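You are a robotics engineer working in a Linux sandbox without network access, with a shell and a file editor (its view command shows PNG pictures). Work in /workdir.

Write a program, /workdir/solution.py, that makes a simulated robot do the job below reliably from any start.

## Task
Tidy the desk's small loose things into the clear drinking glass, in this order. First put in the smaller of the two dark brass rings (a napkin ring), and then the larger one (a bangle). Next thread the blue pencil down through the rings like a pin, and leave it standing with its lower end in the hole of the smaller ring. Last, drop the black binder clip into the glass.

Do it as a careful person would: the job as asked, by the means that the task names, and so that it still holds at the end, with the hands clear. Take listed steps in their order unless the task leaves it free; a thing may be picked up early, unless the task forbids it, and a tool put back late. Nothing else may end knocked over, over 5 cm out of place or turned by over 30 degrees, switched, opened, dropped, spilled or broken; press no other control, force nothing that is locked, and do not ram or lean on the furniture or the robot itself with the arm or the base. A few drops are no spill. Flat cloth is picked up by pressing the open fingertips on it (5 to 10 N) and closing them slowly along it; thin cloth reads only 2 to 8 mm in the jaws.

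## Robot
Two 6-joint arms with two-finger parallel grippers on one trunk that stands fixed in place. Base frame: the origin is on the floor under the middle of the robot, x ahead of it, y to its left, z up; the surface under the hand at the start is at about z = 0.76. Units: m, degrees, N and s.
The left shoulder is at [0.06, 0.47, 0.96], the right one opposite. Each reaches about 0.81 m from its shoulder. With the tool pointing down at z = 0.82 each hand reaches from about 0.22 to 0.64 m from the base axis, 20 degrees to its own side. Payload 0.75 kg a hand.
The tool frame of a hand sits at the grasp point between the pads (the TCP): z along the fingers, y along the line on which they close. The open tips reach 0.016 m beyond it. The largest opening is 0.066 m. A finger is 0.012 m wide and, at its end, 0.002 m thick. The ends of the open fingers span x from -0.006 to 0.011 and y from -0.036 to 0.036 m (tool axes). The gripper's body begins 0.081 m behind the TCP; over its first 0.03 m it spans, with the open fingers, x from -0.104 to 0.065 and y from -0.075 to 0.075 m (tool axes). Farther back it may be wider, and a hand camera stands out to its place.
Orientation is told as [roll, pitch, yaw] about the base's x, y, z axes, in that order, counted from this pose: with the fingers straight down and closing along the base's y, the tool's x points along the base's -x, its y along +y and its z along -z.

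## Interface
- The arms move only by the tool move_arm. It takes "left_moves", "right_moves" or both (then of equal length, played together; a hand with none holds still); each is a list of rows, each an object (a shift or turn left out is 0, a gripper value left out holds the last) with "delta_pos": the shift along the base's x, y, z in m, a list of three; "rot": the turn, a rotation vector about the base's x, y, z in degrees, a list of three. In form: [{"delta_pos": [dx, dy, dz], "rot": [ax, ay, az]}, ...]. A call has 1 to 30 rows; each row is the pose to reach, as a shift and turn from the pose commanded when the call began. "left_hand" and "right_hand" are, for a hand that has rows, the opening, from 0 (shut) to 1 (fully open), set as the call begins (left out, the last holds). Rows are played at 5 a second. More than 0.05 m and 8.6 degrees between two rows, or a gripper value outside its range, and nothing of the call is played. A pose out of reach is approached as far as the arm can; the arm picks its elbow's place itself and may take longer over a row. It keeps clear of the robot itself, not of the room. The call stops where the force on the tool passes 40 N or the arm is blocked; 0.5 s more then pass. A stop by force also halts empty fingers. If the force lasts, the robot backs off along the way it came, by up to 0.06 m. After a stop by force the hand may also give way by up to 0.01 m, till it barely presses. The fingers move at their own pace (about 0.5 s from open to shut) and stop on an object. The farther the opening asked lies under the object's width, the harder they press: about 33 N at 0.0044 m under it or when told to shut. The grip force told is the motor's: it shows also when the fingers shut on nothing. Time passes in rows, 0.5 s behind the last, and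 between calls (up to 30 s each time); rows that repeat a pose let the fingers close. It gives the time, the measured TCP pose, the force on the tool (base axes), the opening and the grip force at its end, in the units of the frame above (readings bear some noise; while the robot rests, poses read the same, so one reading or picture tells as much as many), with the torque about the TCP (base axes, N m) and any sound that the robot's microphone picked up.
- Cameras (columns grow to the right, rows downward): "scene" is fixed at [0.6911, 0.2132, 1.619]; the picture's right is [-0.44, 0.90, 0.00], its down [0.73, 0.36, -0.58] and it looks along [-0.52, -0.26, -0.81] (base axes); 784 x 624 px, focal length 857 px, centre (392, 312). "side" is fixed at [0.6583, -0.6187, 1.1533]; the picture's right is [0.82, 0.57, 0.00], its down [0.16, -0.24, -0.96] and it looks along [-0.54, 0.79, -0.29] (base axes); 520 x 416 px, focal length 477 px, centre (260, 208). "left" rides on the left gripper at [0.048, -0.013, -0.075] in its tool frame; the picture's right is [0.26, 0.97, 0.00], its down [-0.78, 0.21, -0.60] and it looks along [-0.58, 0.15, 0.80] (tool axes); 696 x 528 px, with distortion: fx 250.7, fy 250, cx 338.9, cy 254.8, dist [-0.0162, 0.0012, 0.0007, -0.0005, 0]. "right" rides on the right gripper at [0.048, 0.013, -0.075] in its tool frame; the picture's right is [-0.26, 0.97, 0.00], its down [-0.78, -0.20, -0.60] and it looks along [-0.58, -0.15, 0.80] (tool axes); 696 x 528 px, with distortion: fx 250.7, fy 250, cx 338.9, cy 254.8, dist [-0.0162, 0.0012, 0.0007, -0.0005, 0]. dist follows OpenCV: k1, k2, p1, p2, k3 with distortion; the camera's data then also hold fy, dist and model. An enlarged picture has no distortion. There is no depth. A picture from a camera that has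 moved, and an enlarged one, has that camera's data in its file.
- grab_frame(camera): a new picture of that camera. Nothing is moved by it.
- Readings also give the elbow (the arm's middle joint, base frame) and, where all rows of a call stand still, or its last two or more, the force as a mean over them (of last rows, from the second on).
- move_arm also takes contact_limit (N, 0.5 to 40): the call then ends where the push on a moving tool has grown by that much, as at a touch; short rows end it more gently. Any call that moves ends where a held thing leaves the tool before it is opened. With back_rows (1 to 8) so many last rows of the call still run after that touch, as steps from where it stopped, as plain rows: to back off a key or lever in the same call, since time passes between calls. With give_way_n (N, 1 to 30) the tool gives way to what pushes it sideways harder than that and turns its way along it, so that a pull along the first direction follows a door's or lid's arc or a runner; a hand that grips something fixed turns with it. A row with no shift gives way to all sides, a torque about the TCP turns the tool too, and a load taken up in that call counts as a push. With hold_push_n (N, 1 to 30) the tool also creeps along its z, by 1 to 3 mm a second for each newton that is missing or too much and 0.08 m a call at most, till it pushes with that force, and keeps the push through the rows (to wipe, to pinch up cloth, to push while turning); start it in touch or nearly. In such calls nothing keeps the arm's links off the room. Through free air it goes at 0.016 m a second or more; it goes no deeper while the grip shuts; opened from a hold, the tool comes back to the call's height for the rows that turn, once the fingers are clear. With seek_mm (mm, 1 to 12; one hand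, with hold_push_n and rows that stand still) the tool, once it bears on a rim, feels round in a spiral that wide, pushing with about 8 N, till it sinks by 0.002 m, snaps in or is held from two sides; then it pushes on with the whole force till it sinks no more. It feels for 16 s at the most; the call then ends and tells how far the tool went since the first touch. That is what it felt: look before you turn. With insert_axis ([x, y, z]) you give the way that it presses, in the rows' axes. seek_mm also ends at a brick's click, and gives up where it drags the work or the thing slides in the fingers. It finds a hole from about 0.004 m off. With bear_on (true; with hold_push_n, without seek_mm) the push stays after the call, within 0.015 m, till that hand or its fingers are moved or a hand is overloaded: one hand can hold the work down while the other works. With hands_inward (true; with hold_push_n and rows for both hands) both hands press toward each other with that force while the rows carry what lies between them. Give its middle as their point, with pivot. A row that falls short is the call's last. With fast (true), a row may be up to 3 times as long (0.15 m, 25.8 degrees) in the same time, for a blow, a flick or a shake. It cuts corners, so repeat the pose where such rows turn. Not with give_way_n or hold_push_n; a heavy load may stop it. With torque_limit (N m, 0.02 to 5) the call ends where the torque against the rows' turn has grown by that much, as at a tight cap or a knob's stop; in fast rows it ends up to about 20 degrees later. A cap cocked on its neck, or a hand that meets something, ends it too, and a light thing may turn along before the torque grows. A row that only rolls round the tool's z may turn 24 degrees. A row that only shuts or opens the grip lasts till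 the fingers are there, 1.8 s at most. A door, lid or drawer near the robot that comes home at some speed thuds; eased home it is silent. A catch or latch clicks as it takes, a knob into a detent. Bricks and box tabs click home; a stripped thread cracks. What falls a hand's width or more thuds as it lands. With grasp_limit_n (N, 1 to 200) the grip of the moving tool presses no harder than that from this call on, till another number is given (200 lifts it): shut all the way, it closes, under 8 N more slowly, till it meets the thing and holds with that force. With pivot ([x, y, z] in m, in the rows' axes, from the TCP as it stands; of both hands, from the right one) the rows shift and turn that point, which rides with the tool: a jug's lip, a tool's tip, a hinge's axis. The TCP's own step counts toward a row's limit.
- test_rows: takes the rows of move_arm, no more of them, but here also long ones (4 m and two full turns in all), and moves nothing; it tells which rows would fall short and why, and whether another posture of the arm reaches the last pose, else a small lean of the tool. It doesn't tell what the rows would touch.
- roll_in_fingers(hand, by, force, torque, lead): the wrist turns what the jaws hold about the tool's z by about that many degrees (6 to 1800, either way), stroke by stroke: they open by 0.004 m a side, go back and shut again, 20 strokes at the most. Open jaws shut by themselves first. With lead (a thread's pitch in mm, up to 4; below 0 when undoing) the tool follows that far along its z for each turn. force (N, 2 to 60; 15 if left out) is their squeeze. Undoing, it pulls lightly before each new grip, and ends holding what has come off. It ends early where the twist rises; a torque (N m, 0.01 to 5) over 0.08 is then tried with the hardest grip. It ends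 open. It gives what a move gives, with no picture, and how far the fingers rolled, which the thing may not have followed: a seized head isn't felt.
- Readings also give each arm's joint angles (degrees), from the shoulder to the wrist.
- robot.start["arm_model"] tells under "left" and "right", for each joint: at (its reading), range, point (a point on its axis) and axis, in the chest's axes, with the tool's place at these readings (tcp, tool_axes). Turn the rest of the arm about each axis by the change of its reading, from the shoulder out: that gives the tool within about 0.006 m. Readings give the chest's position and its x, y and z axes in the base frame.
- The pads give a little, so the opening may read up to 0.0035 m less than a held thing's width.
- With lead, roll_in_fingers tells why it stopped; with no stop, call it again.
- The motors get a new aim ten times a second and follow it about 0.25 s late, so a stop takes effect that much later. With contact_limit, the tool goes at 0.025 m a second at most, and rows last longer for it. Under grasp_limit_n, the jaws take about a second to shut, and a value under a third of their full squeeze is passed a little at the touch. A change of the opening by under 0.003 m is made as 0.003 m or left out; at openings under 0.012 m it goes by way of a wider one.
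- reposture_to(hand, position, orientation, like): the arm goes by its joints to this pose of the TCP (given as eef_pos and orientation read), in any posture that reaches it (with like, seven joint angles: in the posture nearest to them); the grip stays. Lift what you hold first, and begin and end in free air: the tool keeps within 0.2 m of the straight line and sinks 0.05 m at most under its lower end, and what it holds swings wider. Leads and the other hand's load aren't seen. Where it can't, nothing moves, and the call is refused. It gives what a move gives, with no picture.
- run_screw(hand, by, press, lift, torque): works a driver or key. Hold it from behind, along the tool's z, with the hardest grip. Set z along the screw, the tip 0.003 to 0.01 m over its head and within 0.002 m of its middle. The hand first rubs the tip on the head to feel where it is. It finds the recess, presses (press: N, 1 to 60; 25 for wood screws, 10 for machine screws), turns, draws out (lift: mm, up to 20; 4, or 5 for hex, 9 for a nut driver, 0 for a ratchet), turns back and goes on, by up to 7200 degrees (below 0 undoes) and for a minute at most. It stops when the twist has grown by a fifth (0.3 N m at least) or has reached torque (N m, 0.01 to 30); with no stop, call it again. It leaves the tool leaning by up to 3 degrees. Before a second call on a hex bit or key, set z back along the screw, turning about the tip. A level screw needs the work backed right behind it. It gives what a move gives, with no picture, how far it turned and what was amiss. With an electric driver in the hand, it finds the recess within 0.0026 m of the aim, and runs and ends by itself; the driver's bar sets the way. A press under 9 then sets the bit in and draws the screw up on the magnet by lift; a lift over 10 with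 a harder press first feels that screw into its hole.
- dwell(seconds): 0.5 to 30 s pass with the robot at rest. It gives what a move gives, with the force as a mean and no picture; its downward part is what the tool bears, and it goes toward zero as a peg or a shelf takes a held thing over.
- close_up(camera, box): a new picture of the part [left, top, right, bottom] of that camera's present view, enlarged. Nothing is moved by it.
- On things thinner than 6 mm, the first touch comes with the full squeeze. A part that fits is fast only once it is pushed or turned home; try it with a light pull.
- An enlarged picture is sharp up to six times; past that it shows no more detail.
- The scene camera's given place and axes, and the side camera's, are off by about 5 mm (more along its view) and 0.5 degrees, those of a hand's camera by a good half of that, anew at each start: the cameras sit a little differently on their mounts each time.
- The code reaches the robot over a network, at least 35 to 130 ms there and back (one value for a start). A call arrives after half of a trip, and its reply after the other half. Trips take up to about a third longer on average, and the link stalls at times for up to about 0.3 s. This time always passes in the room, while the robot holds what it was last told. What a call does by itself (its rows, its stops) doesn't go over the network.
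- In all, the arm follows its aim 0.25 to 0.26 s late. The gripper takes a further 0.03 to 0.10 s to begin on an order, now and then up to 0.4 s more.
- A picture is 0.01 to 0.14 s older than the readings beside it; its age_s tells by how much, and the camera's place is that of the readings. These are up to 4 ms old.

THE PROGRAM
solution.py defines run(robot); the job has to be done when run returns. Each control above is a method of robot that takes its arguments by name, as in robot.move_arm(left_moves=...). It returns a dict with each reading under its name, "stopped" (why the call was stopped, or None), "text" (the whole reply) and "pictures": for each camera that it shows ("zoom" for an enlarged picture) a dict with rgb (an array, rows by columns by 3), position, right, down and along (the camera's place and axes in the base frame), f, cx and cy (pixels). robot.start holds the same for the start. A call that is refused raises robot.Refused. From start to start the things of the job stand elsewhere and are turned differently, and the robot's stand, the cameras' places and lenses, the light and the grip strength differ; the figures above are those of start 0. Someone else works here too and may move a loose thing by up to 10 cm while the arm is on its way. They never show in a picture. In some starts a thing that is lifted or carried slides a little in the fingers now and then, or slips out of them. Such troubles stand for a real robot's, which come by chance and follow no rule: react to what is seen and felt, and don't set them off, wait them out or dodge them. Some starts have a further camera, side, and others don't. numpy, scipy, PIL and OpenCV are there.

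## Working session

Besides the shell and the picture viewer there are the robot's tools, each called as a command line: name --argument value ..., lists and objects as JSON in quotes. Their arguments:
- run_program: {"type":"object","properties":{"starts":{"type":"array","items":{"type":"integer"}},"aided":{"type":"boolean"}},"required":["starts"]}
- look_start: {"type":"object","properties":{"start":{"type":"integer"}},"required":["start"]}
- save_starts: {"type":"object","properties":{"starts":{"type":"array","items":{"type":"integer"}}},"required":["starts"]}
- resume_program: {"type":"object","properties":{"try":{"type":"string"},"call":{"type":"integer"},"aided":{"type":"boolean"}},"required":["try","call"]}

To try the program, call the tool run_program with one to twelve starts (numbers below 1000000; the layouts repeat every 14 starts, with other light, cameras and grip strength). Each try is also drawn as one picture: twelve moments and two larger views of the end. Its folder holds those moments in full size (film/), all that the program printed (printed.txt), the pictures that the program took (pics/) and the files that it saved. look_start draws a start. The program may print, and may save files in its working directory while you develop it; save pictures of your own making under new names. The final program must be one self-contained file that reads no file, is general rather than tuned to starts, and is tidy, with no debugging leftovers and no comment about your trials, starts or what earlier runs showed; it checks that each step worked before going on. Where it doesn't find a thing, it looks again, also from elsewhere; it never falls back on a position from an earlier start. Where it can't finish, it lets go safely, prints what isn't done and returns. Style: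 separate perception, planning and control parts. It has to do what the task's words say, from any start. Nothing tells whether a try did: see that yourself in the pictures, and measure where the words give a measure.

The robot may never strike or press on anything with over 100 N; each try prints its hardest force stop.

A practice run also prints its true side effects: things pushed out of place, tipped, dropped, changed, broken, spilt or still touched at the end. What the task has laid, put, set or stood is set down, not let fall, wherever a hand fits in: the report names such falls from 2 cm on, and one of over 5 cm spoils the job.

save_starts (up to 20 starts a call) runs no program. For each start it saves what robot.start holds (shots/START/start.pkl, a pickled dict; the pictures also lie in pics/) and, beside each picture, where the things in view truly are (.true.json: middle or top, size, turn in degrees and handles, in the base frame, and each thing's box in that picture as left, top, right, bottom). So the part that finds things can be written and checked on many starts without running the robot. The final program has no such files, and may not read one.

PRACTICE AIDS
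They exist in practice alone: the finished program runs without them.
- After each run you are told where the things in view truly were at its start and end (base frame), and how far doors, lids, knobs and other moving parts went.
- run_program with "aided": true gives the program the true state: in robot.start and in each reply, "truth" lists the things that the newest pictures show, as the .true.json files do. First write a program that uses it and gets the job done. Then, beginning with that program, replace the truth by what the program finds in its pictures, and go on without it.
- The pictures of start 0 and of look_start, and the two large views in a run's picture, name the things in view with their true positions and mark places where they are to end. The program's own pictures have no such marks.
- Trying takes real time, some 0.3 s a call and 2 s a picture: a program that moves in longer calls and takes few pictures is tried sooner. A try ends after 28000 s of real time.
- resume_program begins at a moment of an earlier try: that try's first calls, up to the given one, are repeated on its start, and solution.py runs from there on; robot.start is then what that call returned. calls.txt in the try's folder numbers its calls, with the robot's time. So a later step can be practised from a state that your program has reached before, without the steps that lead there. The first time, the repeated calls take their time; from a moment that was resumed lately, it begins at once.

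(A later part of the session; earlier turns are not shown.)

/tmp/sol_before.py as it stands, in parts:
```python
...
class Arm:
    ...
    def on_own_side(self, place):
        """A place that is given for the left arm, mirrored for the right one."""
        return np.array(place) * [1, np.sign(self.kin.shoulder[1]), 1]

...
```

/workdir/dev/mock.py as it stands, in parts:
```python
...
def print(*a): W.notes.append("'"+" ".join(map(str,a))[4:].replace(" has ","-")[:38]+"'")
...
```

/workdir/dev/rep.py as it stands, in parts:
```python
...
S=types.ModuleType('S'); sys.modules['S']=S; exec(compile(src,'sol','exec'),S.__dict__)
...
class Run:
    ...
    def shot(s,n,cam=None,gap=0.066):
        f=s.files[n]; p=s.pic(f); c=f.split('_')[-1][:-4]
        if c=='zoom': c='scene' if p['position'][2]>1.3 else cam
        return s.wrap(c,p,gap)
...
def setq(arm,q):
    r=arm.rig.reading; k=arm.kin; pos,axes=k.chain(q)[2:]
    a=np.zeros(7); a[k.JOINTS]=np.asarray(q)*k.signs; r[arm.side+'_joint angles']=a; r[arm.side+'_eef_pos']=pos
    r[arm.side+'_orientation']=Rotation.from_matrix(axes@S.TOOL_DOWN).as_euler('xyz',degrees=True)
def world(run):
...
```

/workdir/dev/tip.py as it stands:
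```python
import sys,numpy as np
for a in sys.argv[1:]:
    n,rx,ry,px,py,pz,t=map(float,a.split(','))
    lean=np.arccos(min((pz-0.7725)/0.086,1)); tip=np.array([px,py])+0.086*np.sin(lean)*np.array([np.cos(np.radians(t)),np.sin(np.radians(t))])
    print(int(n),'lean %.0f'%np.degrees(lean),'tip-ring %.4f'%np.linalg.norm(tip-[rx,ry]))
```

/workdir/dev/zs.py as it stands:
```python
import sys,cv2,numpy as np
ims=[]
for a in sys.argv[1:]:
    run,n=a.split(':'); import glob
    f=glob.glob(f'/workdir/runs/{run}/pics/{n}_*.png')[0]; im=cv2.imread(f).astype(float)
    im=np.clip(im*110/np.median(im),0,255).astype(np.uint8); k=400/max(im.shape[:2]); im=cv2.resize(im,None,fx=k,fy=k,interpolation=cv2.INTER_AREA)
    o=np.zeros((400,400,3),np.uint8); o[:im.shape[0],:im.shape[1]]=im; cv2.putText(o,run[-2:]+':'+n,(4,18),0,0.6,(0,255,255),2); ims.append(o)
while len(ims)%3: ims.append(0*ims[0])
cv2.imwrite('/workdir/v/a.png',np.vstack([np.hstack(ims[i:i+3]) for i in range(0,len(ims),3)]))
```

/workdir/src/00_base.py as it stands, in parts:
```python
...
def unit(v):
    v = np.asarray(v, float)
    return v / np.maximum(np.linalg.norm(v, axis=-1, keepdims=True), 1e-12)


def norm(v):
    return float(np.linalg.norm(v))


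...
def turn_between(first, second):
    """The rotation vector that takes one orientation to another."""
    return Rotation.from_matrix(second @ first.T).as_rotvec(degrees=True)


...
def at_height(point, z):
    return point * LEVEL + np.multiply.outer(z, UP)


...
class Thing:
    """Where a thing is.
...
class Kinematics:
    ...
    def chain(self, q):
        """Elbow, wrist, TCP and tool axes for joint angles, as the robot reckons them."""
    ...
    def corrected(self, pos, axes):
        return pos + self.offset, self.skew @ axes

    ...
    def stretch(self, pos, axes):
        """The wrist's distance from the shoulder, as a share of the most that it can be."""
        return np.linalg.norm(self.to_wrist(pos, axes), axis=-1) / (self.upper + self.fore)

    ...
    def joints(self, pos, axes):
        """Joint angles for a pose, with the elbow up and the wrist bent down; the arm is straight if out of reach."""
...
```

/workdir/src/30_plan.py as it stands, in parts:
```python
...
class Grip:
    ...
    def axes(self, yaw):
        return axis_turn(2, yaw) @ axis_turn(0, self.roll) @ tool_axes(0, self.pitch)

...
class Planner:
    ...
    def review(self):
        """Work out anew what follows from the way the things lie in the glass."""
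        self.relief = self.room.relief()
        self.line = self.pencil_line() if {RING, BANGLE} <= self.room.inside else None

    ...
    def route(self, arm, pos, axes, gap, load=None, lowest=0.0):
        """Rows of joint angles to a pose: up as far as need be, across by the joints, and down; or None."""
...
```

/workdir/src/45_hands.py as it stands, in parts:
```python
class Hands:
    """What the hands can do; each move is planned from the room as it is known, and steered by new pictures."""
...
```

run_program --starts '[131,129,130,113,114,105]'

```text
start 131: the program ran to its end; ended at 407 s after 276 calls; force stops 0; side effects: none; picture: runs/051_start131/film.png
truly, at the start (base frame, m): napkin ring middle [0.394, -0.091, 0.766], turned -115.0 degrees; tumbler middle [0.43, 0.0, 0.806], turned -90.0 degrees; brass bangle middle [0.506, -0.208, 0.766], turned 36.0 degrees; pencil middle [0.392, 0.098, 0.764], turned -30.0 degrees; binder clip middle [0.512, -0.068, 0.768], turned 87.0 degrees; letter middle [0.51, -0.445, 0.787], its own corners [[0.373, -0.368, 0.79], [0.401, -0.555, 0.77], [0.647, -0.522, 0.789], [0.618, -0.335, 0.766]], 100% lying open; stapled manual middle [0.525, -0.41, 0.763], turned -82.0 degrees
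truly, at the end (base frame, m): tumbler middle [0.431, -0.002, 0.806], turned -93.0 degrees; brass bangle middle [0.431, -0.002, 0.835], turned -41.0 degrees; pencil middle [0.417, 0.023, 0.846], turned -68.0 degrees; binder clip middle [0.45, -0.007, 0.8], turned 36.0 degrees; letter middle [0.51, -0.445, 0.787], its own corners [[0.373, -0.368, 0.79], [0.401, -0.555, 0.77], [0.647, -0.522, 0.789], [0.618, -0.335, 0.766]], 100% lying open; stapled manual middle [0.525, -0.41, 0.763], turned -82.0 degrees; keyboard middle [0.545, -0.525, 0.778], turned -52.0 degrees; file folder middle [0.57, 0.35, 0.764], turned -30.0 degrees; keyboard enter key middle [0.586, -0.572, 0.786], slid to -0.0 (shut 0.0, open 0.003); legal pad middle [0.47, -0.68, 0.763], turned 10.0 degrees; file folder middle [0.61, 0.326, 0.781], turned 14.0 degrees; stapled report middle [0.6, 0.32, 0.773], turned -70.0 degrees; computer backup key middle [0.636, 0.695, 0.95], slid to -0.0 (shut 0.0, open 0.003)
truly, parts that move: monitor power key slides from 0 (shut) to 3 (open) mm: -0 at the start, -0 to -0 on the way, -0 at the end; keyboard enter key slides from 0 (shut) to 3 (open) mm: -0 at the start, -0 to -0 on the way, -0 at the end; computer eject key slides from 0 (shut) to 3 (open) mm: -0 at the start, -0 to -0 on the way, -0 at the end; keyboard print key slides from 0 (shut) to 3 (open) mm: -0 at the start, -0 to -0 on the way, -0 at the end; computer backup key slides from 0 (shut) to 3 (open) mm: -0 at the start, -0 to -0 on the way, -0 at the end

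start 129: the program ran to its end; ended at 427 s after 278 calls; force stops 0; side effects: none; picture: runs/051_start129/film.png
truly, at the start (base frame, m): napkin ring middle [0.337, -0.112, 0.766], turned -177.0 degrees; tumbler middle [0.396, 0.072, 0.806], turned 77.0 degrees; brass bangle middle [0.422, -0.054, 0.766], turned -98.0 degrees; pencil middle [0.272, 0.172, 0.764], turned -104.0 degrees; binder clip middle [0.53, 0.008, 0.768], turned -166.0 degrees; lid middle [0.575, 0.13, 0.844], turned -90.0 degrees; lid middle [0.54, 0.07, 0.799], turned -90.0 degrees; letter middle [0.41, -0.345, 0.787], its own corners [[0.273, -0.268, 0.79], [0.301, -0.455, 0.77], [0.547, -0.422, 0.789], [0.518, -0.235, 0.766]], 100% lying open; balm jar middle [0.54, 0.07, 0.781], turned -90.0 degrees; stapled manual middle [0.425, -0.31, 0.763], turned -82.0 degrees; vitamin bottle middle [0.575, 0.13, 0.804], turned -90.0 degrees; usb stick middle [0.54, -0.1, 0.764], turned -20.0 degrees; monitor middle [0.7, -0.115, 0.975], turned -88.0 degrees; lid middle [0.67, 0.19, 0.879], turned -90.0 degrees; keyboard middle [0.445, -0.425, 0.778], turned -52.0 degrees; glasses case middle [0.65, 0.07, 0.78], turned -80.0 degrees
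truly, at the end (base frame, m): napkin ring middle [0.395, 0.072, 0.778], turned -151.0 degrees; tumbler middle [0.396, 0.072, 0.806], turned 77.0 degrees; brass bangle middle [0.396, 0.072, 0.834], turned 127.0 degrees; pencil middle [0.369, 0.059, 0.848], turned 23.0 degrees; binder clip middle [0.402, 0.072, 0.794], turned 101.0 degrees; letter middle [0.41, -0.345, 0.787], its own corners [[0.273, -0.268, 0.79], [0.301, -0.455, 0.77], [0.547, -0.422, 0.789], [0.518, -0.235, 0.766]], 100% lying open; keyboard middle [0.445, -0.425, 0.778], turned -52.0 degrees; keyboard enter key middle [0.485, -0.472, 0.786], slid to -0.0 (shut 0.0, open 0.003); stapled manual middle [0.425, -0.31, 0.763], turned -82.0 degrees; file folder middle [0.47, 0.45, 0.764], turned -30.0 degrees; legal pad middle [0.37, -0.58, 0.763], turned 10.0 degrees; file folder middle [0.51, 0.426, 0.781], turned 14.0 degrees; stapled report middle [0.5, 0.42, 0.773], turned -70.0 degrees; letter middle [0.55, 0.42, 0.803], its own corners [[0.374, 0.413, 0.803], [0.513, 0.248, 0.803], [0.726, 0.427, 0.803], [0.588, 0.592, 0.803]], 100% lying open; stapled report middle [0.54, 0.42, 0.79], turned -30.0 degrees; file folder middle [0.55, 0.402, 0.798], turned 58.0 degrees
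truly, parts that move: monitor power key slides from 0 (shut) to 3 (open) mm: -0 at the start, -0 to -0 on the way, -0 at the end; keyboard enter key slides from 0 (shut) to 3 (open) mm: -0 at the start, -0 to -0 on the way, -0 at the end; keyboard print key slides from 0 (shut) to 3 (open) mm: -0 at the start, -0 to -0 on the way, -0 at the end; computer eject key slides from 0 (shut) to 3 (open) mm: -0 at the start, -0 to -0 on the way, -0 at the end

start 130: the program ran to its end; ended at 391 s after 252 calls; force stops 0; side effects: none; picture: runs/051_start130/film.png
truly, at the start (base frame, m): napkin ring middle [0.333, -0.12, 0.766], turned -119.0 degrees; tumbler middle [0.33, 0.1, 0.806], turned -90.0 degrees; brass bangle middle [0.37, -0.009, 0.766], turned -115.0 degrees; pencil middle [0.314, 0.17, 0.764], turned 174.0 degrees; binder clip middle [0.472, -0.007, 0.768], turned 180.0 degrees; lid middle [0.575, 0.13, 0.844], turned -90.0 degrees; lid middle [0.54, 0.07, 0.799], turned -90.0 degrees; letter middle [0.41, -0.345, 0.787], its own corners [[0.273, -0.268, 0.79], [0.301, -0.455, 0.77], [0.547, -0.422, 0.789], [0.518, -0.235, 0.766]], 100% lying open; balm jar middle [0.54, 0.07, 0.781], turned -90.0 degrees; stapled manual middle [0.425, -0.31, 0.763], turned -82.0 degrees; usb stick middle [0.54, -0.1, 0.764], turned -20.0 degrees; vitamin bottle middle [0.575, 0.13, 0.804], turned -90.0 degrees; monitor middle [0.7, -0.115, 0.975], turned -88.0 degrees; lid middle [0.67, 0.19, 0.879], turned -90.0 degrees; keyboard middle [0.445, -0.425, 0.778], turned -52.0 degrees; ink bottle middle [0.67, 0.19, 0.821], turned -90.0 degrees
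truly, at the end (base frame, m): napkin ring middle [0.334, 0.105, 0.778], turned -109.0 degrees; tumbler middle [0.33, 0.102, 0.806], turned -86.0 degrees; brass bangle middle [0.33, 0.103, 0.833], turned -33.0 degrees; pencil middle [0.301, 0.103, 0.847], turned -10.0 degrees; binder clip middle [0.339, 0.116, 0.797], turned -16.0 degrees; letter middle [0.41, -0.345, 0.787], its own corners [[0.273, -0.268, 0.79], [0.301, -0.455, 0.77], [0.547, -0.422, 0.789], [0.518, -0.235, 0.766]], 100% lying open; keyboard middle [0.445, -0.425, 0.778], turned -52.0 degrees; keyboard enter key middle [0.485, -0.472, 0.786], slid to -0.0 (shut 0.0, open 0.003); file folder middle [0.47, 0.45, 0.764], turned -30.0 degrees; file folder middle [0.51, 0.426, 0.781], turned 14.0 degrees; stapled manual middle [0.425, -0.31, 0.763], turned -82.0 degrees; legal pad middle [0.37, -0.58, 0.763], turned 10.0 degrees; stapled report middle [0.5, 0.42, 0.773], turned -70.0 degrees; letter middle [0.55, 0.42, 0.803], its own corners [[0.374, 0.413, 0.803], [0.513, 0.248, 0.803], [0.726, 0.427, 0.803], [0.588, 0.592, 0.803]], 100% lying open; stapled report middle [0.54, 0.42, 0.79], turned -30.0 degrees; file folder middle [0.55, 0.402, 0.798], turned 58.0 degrees
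truly, parts that move: monitor power key slides from 0 (shut) to 3 (open) mm: -0 at the start, -0 to -0 on the way, -0 at the end; keyboard enter key slides from 0 (shut) to 3 (open) mm: -0 at the start, -0 to -0 on the way, -0 at the end; keyboard print key slides from 0 (shut) to 3 (open) mm: -0 at the start, -0 to -0 on the way, -0 at the end; computer eject key slides from 0 (shut) to 3 (open) mm: -0 at the start, -0 to -0 on the way, -0 at the end
the pencil is not where it was

start 113: the program ran to its end; ended at 448 s after 281 calls; force stops 0; side effects: none; picture: runs/051_start113/film.png
truly, at the start (base frame, m): napkin ring middle [0.239, -0.064, 0.766], turned 177.0 degrees; tumbler middle [0.328, 0.035, 0.806], turned 72.0 degrees; brass bangle middle [0.459, 0.037, 0.766], turned 16.0 degrees; pencil middle [0.374, 0.234, 0.764], turned -179.0 degrees; binder clip middle [0.418, -0.116, 0.768], turned 176.0 degrees; lid middle [0.575, 0.13, 0.844], turned -90.0 degrees; lid middle [0.54, 0.07, 0.799], turned -90.0 degrees; usb stick middle [0.54, -0.1, 0.764], turned -20.0 degrees; balm jar middle [0.54, 0.07, 0.781], turned -90.0 degrees; monitor middle [0.7, -0.115, 0.975], turned -88.0 degrees; vitamin bottle middle [0.575, 0.13, 0.804], turned -90.0 degrees; stapled manual middle [0.425, -0.31, 0.763], turned -82.0 degrees; letter middle [0.41, -0.345, 0.787], its own corners [[0.273, -0.268, 0.79], [0.301, -0.455, 0.77], [0.547, -0.422, 0.789], [0.518, -0.235, 0.766]], 100% lying open; lid middle [0.67, 0.19, 0.879], turned -90.0 degrees; ink bottle middle [0.67, 0.19, 0.821], turned -90.0 degrees; glasses case middle [0.65, 0.07, 0.78], turned -80.0 degrees
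truly, at the end (base frame, m): napkin ring middle [0.329, 0.034, 0.778], turned -71.0 degrees; tumbler middle [0.329, 0.035, 0.806], turned 70.0 degrees; brass bangle middle [0.33, 0.036, 0.829], turned 119.0 degrees; pencil middle [0.309, 0.057, 0.847], turned -47.0 degrees; binder clip middle [0.34, 0.029, 0.797], turned -134.0 degrees; letter middle [0.41, -0.345, 0.787], its own corners [[0.273, -0.268, 0.79], [0.301, -0.455, 0.77], [0.547, -0.422, 0.789], [0.518, -0.235, 0.766]], 100% lying open; keyboard middle [0.445, -0.425, 0.778], turned -52.0 degrees; keyboard enter key middle [0.485, -0.472, 0.786], slid to -0.0 (shut 0.0, open 0.003); stapled manual middle [0.425, -0.31, 0.763], turned -82.0 degrees; file folder middle [0.47, 0.45, 0.764], turned -30.0 degrees; legal pad middle [0.37, -0.58, 0.763], turned 10.0 degrees; file folder middle [0.51, 0.426, 0.781], turned 14.0 degrees; stapled report middle [0.5, 0.42, 0.773], turned -70.0 degrees; letter middle [0.55, 0.42, 0.803], its own corners [[0.374, 0.413, 0.803], [0.513, 0.248, 0.803], [0.726, 0.427, 0.803], [0.588, 0.592, 0.803]], 100% lying open; stapled report middle [0.54, 0.42, 0.79], turned -30.0 degrees; file folder middle [0.55, 0.402, 0.798], turned 58.0 degrees
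truly, parts that move: monitor power key slides from 0 (shut) to 3 (open) mm: -0 at the start, -0 to -0 on the way, -0 at the end; keyboard enter key slides from 0 (shut) to 3 (open) mm: -0 at the start, -0 to -0 on the way, -0 at the end; keyboard print key slides from 0 (shut) to 3 (open) mm: -0 at the start, -0 to -0 on the way, -0 at the end
the binder clip has moved

start 114: the program ran to its end; ended at 470 s after 314 calls; force stops 0; side effects: none; picture: runs/051_start114/film.png
truly, at the start (base frame, m): napkin ring middle [0.265, 0.001, 0.766], turned 59.0 degrees; tumbler middle [0.418, 0.05, 0.806], turned 180.0 degrees; brass bangle middle [0.271, -0.223, 0.766], turned -155.0 degrees; pencil middle [0.404, 0.125, 0.764], turned 177.0 degrees; binder clip middle [0.52, -0.136, 0.768], turned -154.0 degrees; lid middle [0.575, 0.03, 0.844], turned -90.0 degrees; monitor middle [0.7, -0.215, 0.975], turned -88.0 degrees; lid middle [0.54, -0.03, 0.799], turned -90.0 degrees; usb stick middle [0.54, -0.2, 0.764], turned -20.0 degrees; letter middle [0.41, -0.445, 0.787], its own corners [[0.273, -0.368, 0.79], [0.301, -0.555, 0.77], [0.547, -0.522, 0.789], [0.518, -0.335, 0.766]], 100% lying open; vitamin bottle middle [0.575, 0.03, 0.804], turned -90.0 degrees; stapled manual middle [0.425, -0.41, 0.763], turned -82.0 degrees; balm jar middle [0.54, -0.03, 0.781], turned -90.0 degrees; lid middle [0.67, 0.09, 0.879], turned -90.0 degrees
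truly, at the end (base frame, m): napkin ring middle [0.417, 0.054, 0.778], turned 133.0 degrees; tumbler middle [0.418, 0.05, 0.806], turned -179.0 degrees; brass bangle middle [0.418, 0.051, 0.833], turned 157.0 degrees; pencil middle [0.388, 0.049, 0.847], turned 13.0 degrees; binder clip middle [0.425, 0.05, 0.801], turned -1.0 degrees; letter middle [0.41, -0.445, 0.787], its own corners [[0.273, -0.368, 0.79], [0.301, -0.555, 0.77], [0.547, -0.522, 0.789], [0.518, -0.335, 0.766]], 100% lying open; stapled manual middle [0.425, -0.41, 0.763], turned -82.0 degrees; keyboard middle [0.445, -0.525, 0.778], turned -52.0 degrees; file folder middle [0.47, 0.35, 0.764], turned -30.0 degrees; computer eject key middle [0.536, 0.68, 1.003], slid to -0.0 (shut 0.0, open 0.003); file folder middle [0.51, 0.326, 0.781], turned 14.0 degrees; keyboard enter key middle [0.486, -0.572, 0.786], slid to -0.0 (shut 0.0, open 0.003); stapled report middle [0.5, 0.32, 0.773], turned -70.0 degrees; letter middle [0.55, 0.32, 0.803], its own corners [[0.374, 0.313, 0.803], [0.512, 0.148, 0.803], [0.726, 0.327, 0.803], [0.587, 0.492, 0.803]], 100% lying open; computer backup key middle [0.536, 0.695, 0.95], slid to -0.0 (shut 0.0, open 0.003); stapled report middle [0.54, 0.32, 0.79], turned -30.0 degrees
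truly, parts that move: computer eject key slides from 0 (shut) to 3 (open) mm: -0 at the start, -0 to -0 on the way, -0 at the end; keyboard enter key slides from 0 (shut) to 3 (open) mm: -0 at the start, -0 to -0 on the way, -0 at the end; computer backup key slides from 0 (shut) to 3 (open) mm: -0 at the start, -0 to -0 on the way, -0 at the end; keyboard print key slides from 0 (shut) to 3 (open) mm: -0 at the start, -0 to -0 on the way, -0 at the end; monitor power key slides from 0 (shut) to 3 (open) mm: -0 at the start, -0 to -0 on the way, -0 at the end

start 105: the program ran to its end; ended at 484 s after 349 calls; force stops 0; side effects: none; picture: runs/051_start105/film.png
truly, at the start (base frame, m): napkin ring middle [0.383, -0.157, 0.766], turned -100.0 degrees; tumbler middle [0.368, -0.033, 0.806], turned 45.0 degrees; brass bangle middle [0.516, -0.162, 0.766], turned 43.0 degrees; pencil middle [0.536, 0.057, 0.764], turned 154.0 degrees; binder clip middle [0.617, -0.15, 0.768], turned -51.0 degrees; lid middle [0.675, -0.02, 0.844], turned -90.0 degrees; lid middle [0.64, -0.08, 0.799], turned -90.0 degrees; vitamin bottle middle [0.675, -0.02, 0.804], turned -90.0 degrees; balm jar middle [0.64, -0.08, 0.781], turned -90.0 degrees; stapled report middle [0.6, 0.27, 0.773], turned -70.0 degrees; file folder middle [0.61, 0.276, 0.781], turned 14.0 degrees; file folder middle [0.57, 0.3, 0.764], turned -30.0 degrees; file folder middle [0.65, 0.252, 0.798], turned 58.0 degrees; letter middle [0.65, 0.27, 0.803], its own corners [[0.474, 0.263, 0.803], [0.613, 0.097, 0.803], [0.826, 0.277, 0.803], [0.688, 0.442, 0.803]], 100% lying open; stapled report middle [0.64, 0.27, 0.79], turned -30.0 degrees; lid middle [0.77, 0.04, 0.879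], turned -90.0 degrees
truly, at the end (base frame, m): napkin ring middle [0.363, -0.039, 0.778], turned 68.0 degrees; tumbler middle [0.366, -0.035, 0.806], turned 49.0 degrees; brass bangle middle [0.366, -0.035, 0.834], turned -166.0 degrees; pencil middle [0.35, -0.011, 0.846], turned -62.0 degrees; binder clip middle [0.373, -0.034, 0.804], turned 148.0 degrees; letter middle [0.51, -0.495, 0.787], its own corners [[0.373, -0.418, 0.79], [0.401, -0.605, 0.77], [0.647, -0.572, 0.789], [0.618, -0.385, 0.766]], 100% lying open; stapled manual middle [0.525, -0.46, 0.763], turned -82.0 degrees; keyboard middle [0.545, -0.575, 0.778], turned -52.0 degrees; computer backup key middle [0.637, 0.645, 0.95], slid to -0.0 (shut 0.0, open 0.003); file folder middle [0.57, 0.3, 0.764], turned -30.0 degrees; keyboard enter key middle [0.585, -0.622, 0.786], slid to -0.0 (shut 0.0, open 0.003); file folder middle [0.61, 0.276, 0.781], turned 14.0 degrees; stapled report middle [0.6, 0.27, 0.773], turned -70.0 degrees
truly, parts that move: computer backup key slides from 0 (shut) to 3 (open) mm: -0 at the start, -0 to -0 on the way, -0 at the end; keyboard enter key slides from 0 (shut) to 3 (open) mm: -0 at the start, -0 to -0 on the way, -0 at the end; keyboard tray slides from 0 (shut) to 280 (open) mm: 0 at the start, 0 to 0 on the way, 0 at the end; computer eject key slides from 0 (shut) to 3 (open) mm: -0 at the start, -0 to -0 on the way, -0 at the end; disc tray slides from 0 (shut) to 140 (open) mm: 0 at the start, 0 to 0 on the way, 0 at the end
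the desk was not felt
a move was refused: row 3 steps farther than a row can; nothing moved
the desk was not felt
the desk was not felt
a move was refused: row 3 steps farther than a row can; nothing moved
```

```bash
cd /workdir; python dev/tip.py 129,0.395,0.072,0.369,0.059,0.848,23 130,0.334,0.105,0.301,0.103,0.847,-10 113,0.329,0.034,0.309,0.057,0.847,-47 114,0.417,0.054,0.388,0.049,0.847,13 105,0.363,-0.039,0.35,-0.011,0.846,-62 131,0.431,-0.002,0.417,0.023,0.846,-68; ls runs/051_start131/pics | grep png | tail -8 | tr '\n' ' '; echo; ls runs/051_start105/pics | grep png | tr '\n' ' '; echo; cat src/40_control.py
```

```text
129 lean 29 tip-ring 0.0123
130 lean 30 tip-ring 0.0133
113 lean 30 tip-ring 0.0125
114 lean 30 tip-ring 0.0137
105 lean 31 tip-ring 0.0139
131 lean 31 tip-ring 0.0166
267_right.png 268_scene.png 288_right.png 290_right.png 292_right.png 301_scene.png 304_zoom.png 305_zoom.png 
000_left.png 000_right.png 000_scene.png 000_side.png 003_scene.png 004_left.png 005_right.png 008_scene.png 009_left.png 010_right.png 017_scene.png 021_right.png 023_right.png 024_scene.png 045_right.png 048_right.png 053_right.png 067_zoom.png 068_zoom.png 072_scene.png 076_right.png 078_right.png 079_scene.png 102_right.png 104_right.png 110_right.png 124_zoom.png 125_zoom.png 129_scene.png 133_left.png 135_left.png 136_scene.png 154_scene.png 158_left.png 160_left.png 161_scene.png 173_scene.png 176_left.png 179_left.png 180_scene.png 199_scene.png 202_left.png 204_left.png 205_scene.png 248_scene.png 251_left.png 253_left.png 254_scene.png 276_zoom.png 277_zoom.png 280_zoom.png 281_zoom.png 285_zoom.png 286_zoom.png 296_zoom.png 297_zoom.png 305_zoom.png 306_zoom.png 312_zoom.png 313_zoom.png 320_zoom.png 321_zoom.png 324_scene.png 325_zoom.png 328_right.png 330_right.png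 331_scene.png 349_right.png 351_right.png 356_right.png 361_right.png 374_scene.png 377_zoom.png 378_zoom.png 

# ======================================================================================
# Control
# ======================================================================================


class Trouble(Exception):
    """A step did not work out."""


class Arm:
    """Moves one arm, and makes up for the play that friction leaves in its joints."""

    PLAY = np.array([0.11, 1.0, 0.3, 0.11, 0.11, 0.12])
    ROWS_PER_CALL = 30
    FRICTION = 9.5

    def __init__(self, rig, side):
        self.rig, self.side = rig, side
        start = rig.reading
        self.kin = Kinematics(start["arm_model"][side], start["chest position"])
        self.forget_command()

    def forget_command(self):
        self.command = self.q
        self.slack = np.zeros(6)

    def read(self, name):
        return self.rig.reading[f"{self.side}_{name}"]

    @property
    def q(self):
        return self.kin.from_reading(self.read("joint angles"))

    @property
    def told_pose(self):
        axes = Rotation.from_euler("xyz", self.read("orientation"), degrees=True).as_matrix() @ TOOL_DOWN
        return np.array(self.read("eef_pos")), axes

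    @property
    def pos(self):
        return self.kin.corrected(*self.told_pose)[0]

    @property
    def axes(self):
        return self.kin.corrected(*self.told_pose)[1]

    @property
    def gap(self):
        return self.read("finger_gap")

    @property
    def droop(self):
        """How far the joints lag behind their command, beyond what friction accounts for."""
        return self.command - self.q - self.slack * self.play(self.q)

    def on_own_side(self, place):
        """A place that is given for the left arm, mirrored for the right one."""
        return np.array(place) * [1, np.sign(self.kin.shoulder[1]), 1]

    def play(self, q):
        """Half the width of each joint's dead band; the shoulder's grows with its load."""
        reach = norm((self.kin.chain(q)[1] - self.kin.shoulder)[:2])
        return self.PLAY + np.array([0, 0.9 * max(reach - 0.35, 0), 0, 0, 0, 0])

    def send(self, rows, gap=None):
        """Play rows of shifts and turns; a move that is refused or stopped is a trouble."""
        options = {f"{self.side}_moves": [{"delta_pos": shift.tolist(), "rot": spin.tolist()} for shift, spin in rows]}
        if gap is not None:
            options[f"{self.side}_hand"] = float(np.clip(gap / FULL_GAP, 0, 1))
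        try:
            self.rig.reading = self.rig.robot.move_arm(**options)
        except self.rig.robot.Refused as refusal:
            raise Trouble(f"a move was refused: {refusal}") from refusal
        if self.rig.reading["stopped"]:
            self.forget_command()
            raise Trouble(f"a move was stopped: {self.rig.reading['stopped']}")

    def drive(self, aims, gap=None):
        """Command a list of joint angles, in rows that are short enough."""
        commands = [self.command]
        for aim in aims:
            pos, axes = self.kin.chain([commands[-1], aim])[2:]
            parts = 1 + int(max(norm(pos[1] - pos[0]) / 0.047, norm(turn_between(*axes)) / 8.2))
            commands.extend(np.linspace(commands[-1], aim, parts + 1)[1:])
        for first in range(0, len(commands) - 1, self.ROWS_PER_CALL):
            part = commands[first:first + self.ROWS_PER_CALL + 1]
            pos, axes = self.kin.chain(part)[2:]
            self.send([(p - pos[0], turn_between(axes[0], a)) for p, a in zip(pos[1:], axes[1:])], gap)
            self.command = part[-1]
            if norm(self.told_pose[0] - pos[-1]) > 0.06:
                self.forget_command()
                raise Trouble("the arm fell short")

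    def follow(self, path, gap=None):
        """Go through a list of joint angles; a joint that reverses is first taken across its dead band."""
        before, droop, aims = self.q, self.droop, []
        for q in path:
            self.slack = np.clip(self.slack + (q - before) / 0.1, -1, 1)
            aims.append(q + droop + self.slack * self.play(q))
            before = q
        self.drive(aims, gap)

    def line(self, pos, axes=None, step=0.02, gap=None):
        """Move the TCP along a straight line."""
        q = self.q
        from_pos, from_axes = self.kin.pose(q)
        shift = pos - self.pos
        spin = np.zeros(3) if axes is None else turn_between(self.axes, axes)
        count = int(max(norm(shift) / step, norm(spin) / 5)) + 1
        share = np.linspace(0, 1, count + 1)[1:, None]
        self.follow(self.kin.joints(from_pos + share * shift, turn(share * spin) @ from_axes), gap)

    def trim(self, pos, within=0.0008, tries=3):
        """Take out a small error of position with the joints that have little play."""
        for _ in range(tries):
            error = pos - self.pos
            if not within < norm(error) < 0.02:
                return
            q = self.q
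            shift, spin = self.kin.jacobian(q)
            with_shoulder = norm(error) > 0.005
            reluctance = np.diag([0.1, 0.1 if with_shoulder else 10, 0.1, 0.2, 0.1, 0.1])
            system = np.vstack([1000 * shift, (2.0 if with_shoulder else 0.3) * spin, reluctance])
            change = np.linalg.lstsq(system, np.r_[1000 * error, np.zeros(9)], rcond=None)[0]
            self.follow([q + change])

    def feel(self, places, push=0.0, step=0.004):
        """Go down through some places in short steps; gives where the hand came to bear on something, or None.

        That takes a force beyond friction and a given push; the more, the better the hand still gets on.
        It then stops pressing: each joint is told to stay where it is, with the droop that it has in free air.
        """
        droop = self.droop
        for place in places:
            for _ in range(int(norm(place - self.pos) / step) + 3):
                before, left = self.pos, norm(place - self.pos)
                if left < 0.002:
                    break
                self.line(before + min(step / left, 1) * (place - before))
                headway = np.clip((left - norm(place - self.pos)) / step, 0, 1)
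                if self.read("wrist_force")[2] > self.FRICTION + push + 5 * headway:
                    touch, self.slack = self.pos, np.zeros(6)
                    self.drive([self.q + droop])
                    return touch
        return None

    def settle(self):
        self.drive([self.command])

    def rise(self, height):
        self.line(self.kin.within_reach(self.pos + height * UP, self.axes), step=0.012)

    def grip(self, gap):
        self.send([(np.zeros(3), np.zeros(3))] * 2, gap)


class Rig:
    """The robot, its newest readings and its two arms."""

    def __init__(self, robot):
        self.robot = robot
        self.reading = robot.start
        self.arms = {side: Arm(self, side) for side in ("left", "right")}

    def other(self, arm):
        return next(other for other in self.arms.values() if other is not arm)
```

View /workdir/runs/051_start105/film.png

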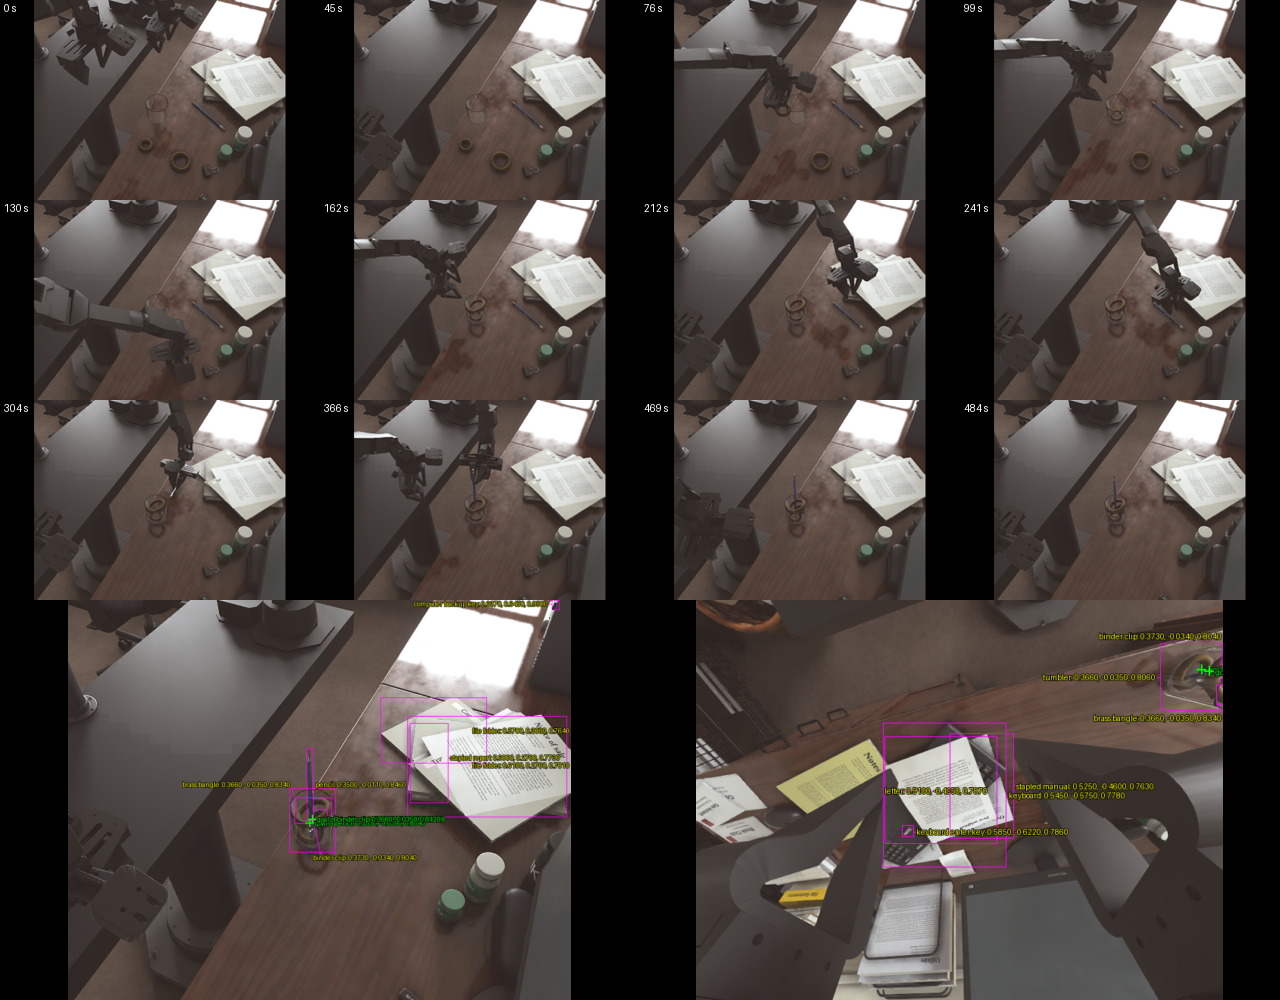

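```bash
cd /workdir; python dev/zs.py 051_start131:304 051_start131:305 051_start131:290 051_start105:135 051_start105:160 051_start105:179; sed -n 120,185p runs/051_start105/calls.txt | awk '{printf "%s:%s:%s ", $1,$2,substr($4,1,4)}'; echo; sed -n 168,243p src/00_base.py; cd dev; cat > t59.py <<'E'
from rep import *
r=world('051_start105'); T=r.room.things; g=T[S.GLASS].point
T[S.RING]=S.Thing(S.RING,S.at_height(g,0.778)); T[S.BANGLE]=S.Thing(S.BANGLE,S.at_height(g,0.833),S.unit([0.3,0.3,1])); r.room.inside|={S.RING,S.BANGLE}; r.P.review()
arm=r.rig.arms['left']; t=T[S.PENCIL]; print(t)
for n in (135,160,179,204):
    sh=r.shot(n); pos,axes=arm.kin.corrected(sh.pos,sh.axes); down=pos+0.05*axes[:,2]
    print(n,down,axes[:,2],'stretch',arm.kin.stretch(down,axes),arm.kin.joints(down,axes))
    for dz in (0,-0.016):
        setq(arm,arm.kin.joints(down+dz*S.UP,axes)); rows=r.P.route(arm,arm.on_own_side(S.Hands.PARK),S.TOOL_DOWN,0.028)
        P,A=arm.kin.chain(np.vstack([arm.q,rows]))[2:]
        print('  ',np.round(1000*np.linalg.norm(np.diff(P,axis=0),axis=1))[:8],np.round([S.norm(S.turn_between(a,b)) for a,b in zip(A,A[1:])],1)[:8],np.abs(np.diff(rows,axis=0)).max().round(1))
E
python t59.py
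```

```text
120:184.8:move 121:185.6:move 122:186.3:move 123:187.5:move 124:188.3:move 125:189.1:move 126:189.8:move 127:190.6:move 128:191.4:move 129:192.1:move 130:197.2:move 131:198.8:move 132:200.2:move 133:200.3:grab 134:210.5:move 135:211.9:move 136:211.9:grab 137:213.4:move 138:213.5:grab 139:213.6:grab 140:214.9:move 141:215.7:move 142:216.8:move 143:217.6:move 144:218.4:move 145:219.1:move 146:220.0:move 147:220.8:move 148:226.0:move 149:228.0:move 150:228.1:grab 151:238.1:move 152:239.5:move 153:239.6:grab 154:241.0:move 155:241.1:grab 156:241.3:grab 157:242.6:move 158:243.4:move 159:244.1:move 160:245.5:move 161:246.3:move 162:247.0:move 163:247.8:move 164:248.6:move 165:249.3:move 166:250.1:move 167:250.9:move 168:251.7:move 169:252.5:move 170:257.1:move 171:259.2:move 172:260.8:move 173:260.8:grab 174:270.9:move 175:272.3:move 176:272.4:grab 177:274.0:move 178:274.0:grab 179:274.2:grab 180:275.3:move 181:276.1:move 182:276.8:move 183:277.6:move 184:278.6:move 185:279.3:move 
class Kinematics:
    """One arm: waist, shoulder, elbow, forearm roll, wrist pitch and wrist roll.

    The hand truly lies a little off its readings: turned by the skew, and shifted by the offset.
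    """

    JOINTS = [0, 1, 3, 4, 5, 6]
    FLANGE = np.array([[0.0, 0.0, 1.0], [0.0, 1.0, 0.0], [-1.0, 0.0, 0.0]])

    def __init__(self, model, chest):
        points = np.array(model["point"])
        shoulder, elbow, wrist = points[1], points[3], points[5]
        self.shoulder = shoulder + np.round(chest, 3)
        self.upper = norm(elbow - shoulder)
        self.fore = norm(wrist - elbow)
        self.hand = norm(np.array(model["tcp"]) - wrist)
        self.crank = angle_between(elbow - shoulder, UP) - model["at"][1]
        spin = np.sign(model["axis"][0][2])
        self.signs = np.array([spin, 1, 1, spin, 1, spin])
        self.limits = np.sort(np.array(model["range"])[self.JOINTS] * self.signs[:, None])
        self.skew, self.offset = np.eye(3), np.zeros(3)

    def from_reading(self, angles):
        return np.array(angles)[self.JOINTS] * self.signs

    def chain(self, q):
        """Elbow, wrist, TCP and tool axes for joint angles, as the robot reckons them."""
        q = np.asarray(q, float)
        waist = axis_turn(2, q[..., 0])
        elbow = self.shoulder + self.upper * (waist @ axis_turn(1, q[..., 1] + self.crank))[..., 2]
        fore = waist @ axis_turn(1, q[..., 1] + q[..., 2] - 90)
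        wrist = elbow + self.fore * fore[..., 0]
        axes = fore @ axis_turn(0, q[..., 3]) @ axis_turn(1, q[..., 4]) @ axis_turn(0, q[..., 5]) @ self.FLANGE
        return elbow, wrist, wrist + self.hand * axes[..., 2], axes

    def corrected(self, pos, axes):
        return pos + self.offset, self.skew @ axes

    def pose(self, q):
        return self.corrected(*self.chain(q)[2:])

    def to_wrist(self, pos, axes):
        return pos - self.offset - self.hand * axes[..., 2] @ self.skew - self.shoulder

    def stretch(self, pos, axes):
        """The wrist's distance from the shoulder, as a share of the most that it can be."""
        return np.linalg.norm(self.to_wrist(pos, axes), axis=-1) / (self.upper + self.fore)

    def within_reach(self, pos, axes):
        """The place nearest to a given one, at its height, that the arm reaches with ease."""
        w = self.to_wrist(pos, axes)
        most = np.sqrt(np.maximum((0.97 * (self.upper + self.fore)) ** 2 - w[..., 2] ** 2, 0.04))
        return pos - unit(w * LEVEL) * np.maximum(np.hypot(w[..., 0], w[..., 1]) - most, 0)[..., None]

    def joints(self, pos, axes):
        """Joint angles for a pose, with the elbow up and the wrist bent down; the arm is straight if out of reach."""
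        w = self.to_wrist(pos, axes)
        d = np.clip(np.linalg.norm(w, axis=-1), 0.05, 0.9995 * (self.upper + self.fore))
        lift = np.degrees(np.arccos((self.upper ** 2 + d ** 2 - self.fore ** 2) / (2 * self.upper * d)))
        inner = np.degrees(np.arccos((self.upper ** 2 + self.fore ** 2 - d ** 2) / (2 * self.upper * self.fore)))
        waist = np.degrees(np.arctan2(w[..., 1], w[..., 0]))
        shoulder = np.degrees(np.arctan2(np.hypot(w[..., 0], w[..., 1]), w[..., 2])) - lift - self.crank
        elbow = 180 - inner + self.crank
        fore = axis_turn(2, waist) @ axis_turn(1, shoulder + elbow - 90)
        m = np.swapaxes(fore, -1, -2) @ self.skew.T @ axes @ self.FLANGE.T
        wrist = np.degrees([np.arctan2(m[..., 1, 0], -m[..., 2, 0]), np.arccos(np.clip(m[..., 0, 0], -1, 1)),
                            np.arctan2(m[..., 0, 1], m[..., 0, 2])])
        return np.stack([waist, shoulder, elbow, *wrist], axis=-1)

    def jacobian(self, q):
        """Shift of the TCP and turn of the tool per degree of each joint."""
        pos, axes = self.pose(q)
        moved, turned = self.pose(q + 0.01 * np.eye(6))
        spins = Rotation.from_matrix(turned @ axes.T).as_rotvec(degrees=True)
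        return (moved - pos).T / 0.01, spins.T / 0.01

Thing(kind='pencil', point=array([0.4581, 0.0984, 0.764 ]), way=array([-0.9016,  0.4325,  0.    ]), score=0.9024683833122253)
135 [0.5707 0.0465 0.7765] [ 0.3071 -0.1447 -0.9406] stretch 0.984600216376513 [-40.5113  68.4768  31.3629   3.187   61.6139 -19.3979]
   [19. 25. 25. 25. 25. 25. 24. 25.] [0.  0.  0.  0.  0.  0.  1.3 1.6] 3.9
   [19. 25. 25. 25. 25. 25. 24. 25.] [0.  0.  0.  0.  0.  0.  0.2 1.6] 3.8
160 [0.5713 0.0428 0.7757] [ 0.3048 -0.1494 -0.9407] stretch 0.9887755003307966 [-40.6455  70.0206  28.4116   2.8755  62.9311 -19.7078]
   [17. 24. 24. 24. 24. 24. 22. 24.] [0.  0.  0.  0.  0.  0.  0.8 1.6] 3.8
   [19. 25. 25. 25. 25. 25. 24. 25.] [0.  0.  0.  0.  0.  0.  0.1 1.6] 3.9
179 [0.5707 0.0435 0.7738] [ 0.3079 -0.1455 -0.9403] stretch 0.9874795456408635 [-40.7298  69.7194  29.3786   3.2455  62.3011 -19.7957]
   [17. 24. 24. 24. 24. 24. 22. 24.] [0.  0.  0.  0.  0.  0.  0.7 1.6] 3.8
   [21. 25. 25. 25. 25. 25. 24. 25.] [0.  0.  0.  0.  0.  0.  0.1 1.6] 3.9
204 [0.5681 0.0464 0.775 ] [ 0.3095 -0.1445 -0.9399] stretch 0.9809733011599405 [-40.7187  67.5115  33.6158   3.4273  60.2455 -20.131 ]
   [20. 25. 25. 25. 25. 25. 24. 25.] [0.  0.  0.  0.  0.  0.  1.4 1.6] 3.9
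   [22. 25. 25. 25. 25. 25. 23. 25.] [0.  0.  0.  0.  0.  0.  0.3 1.6] 3.8
```

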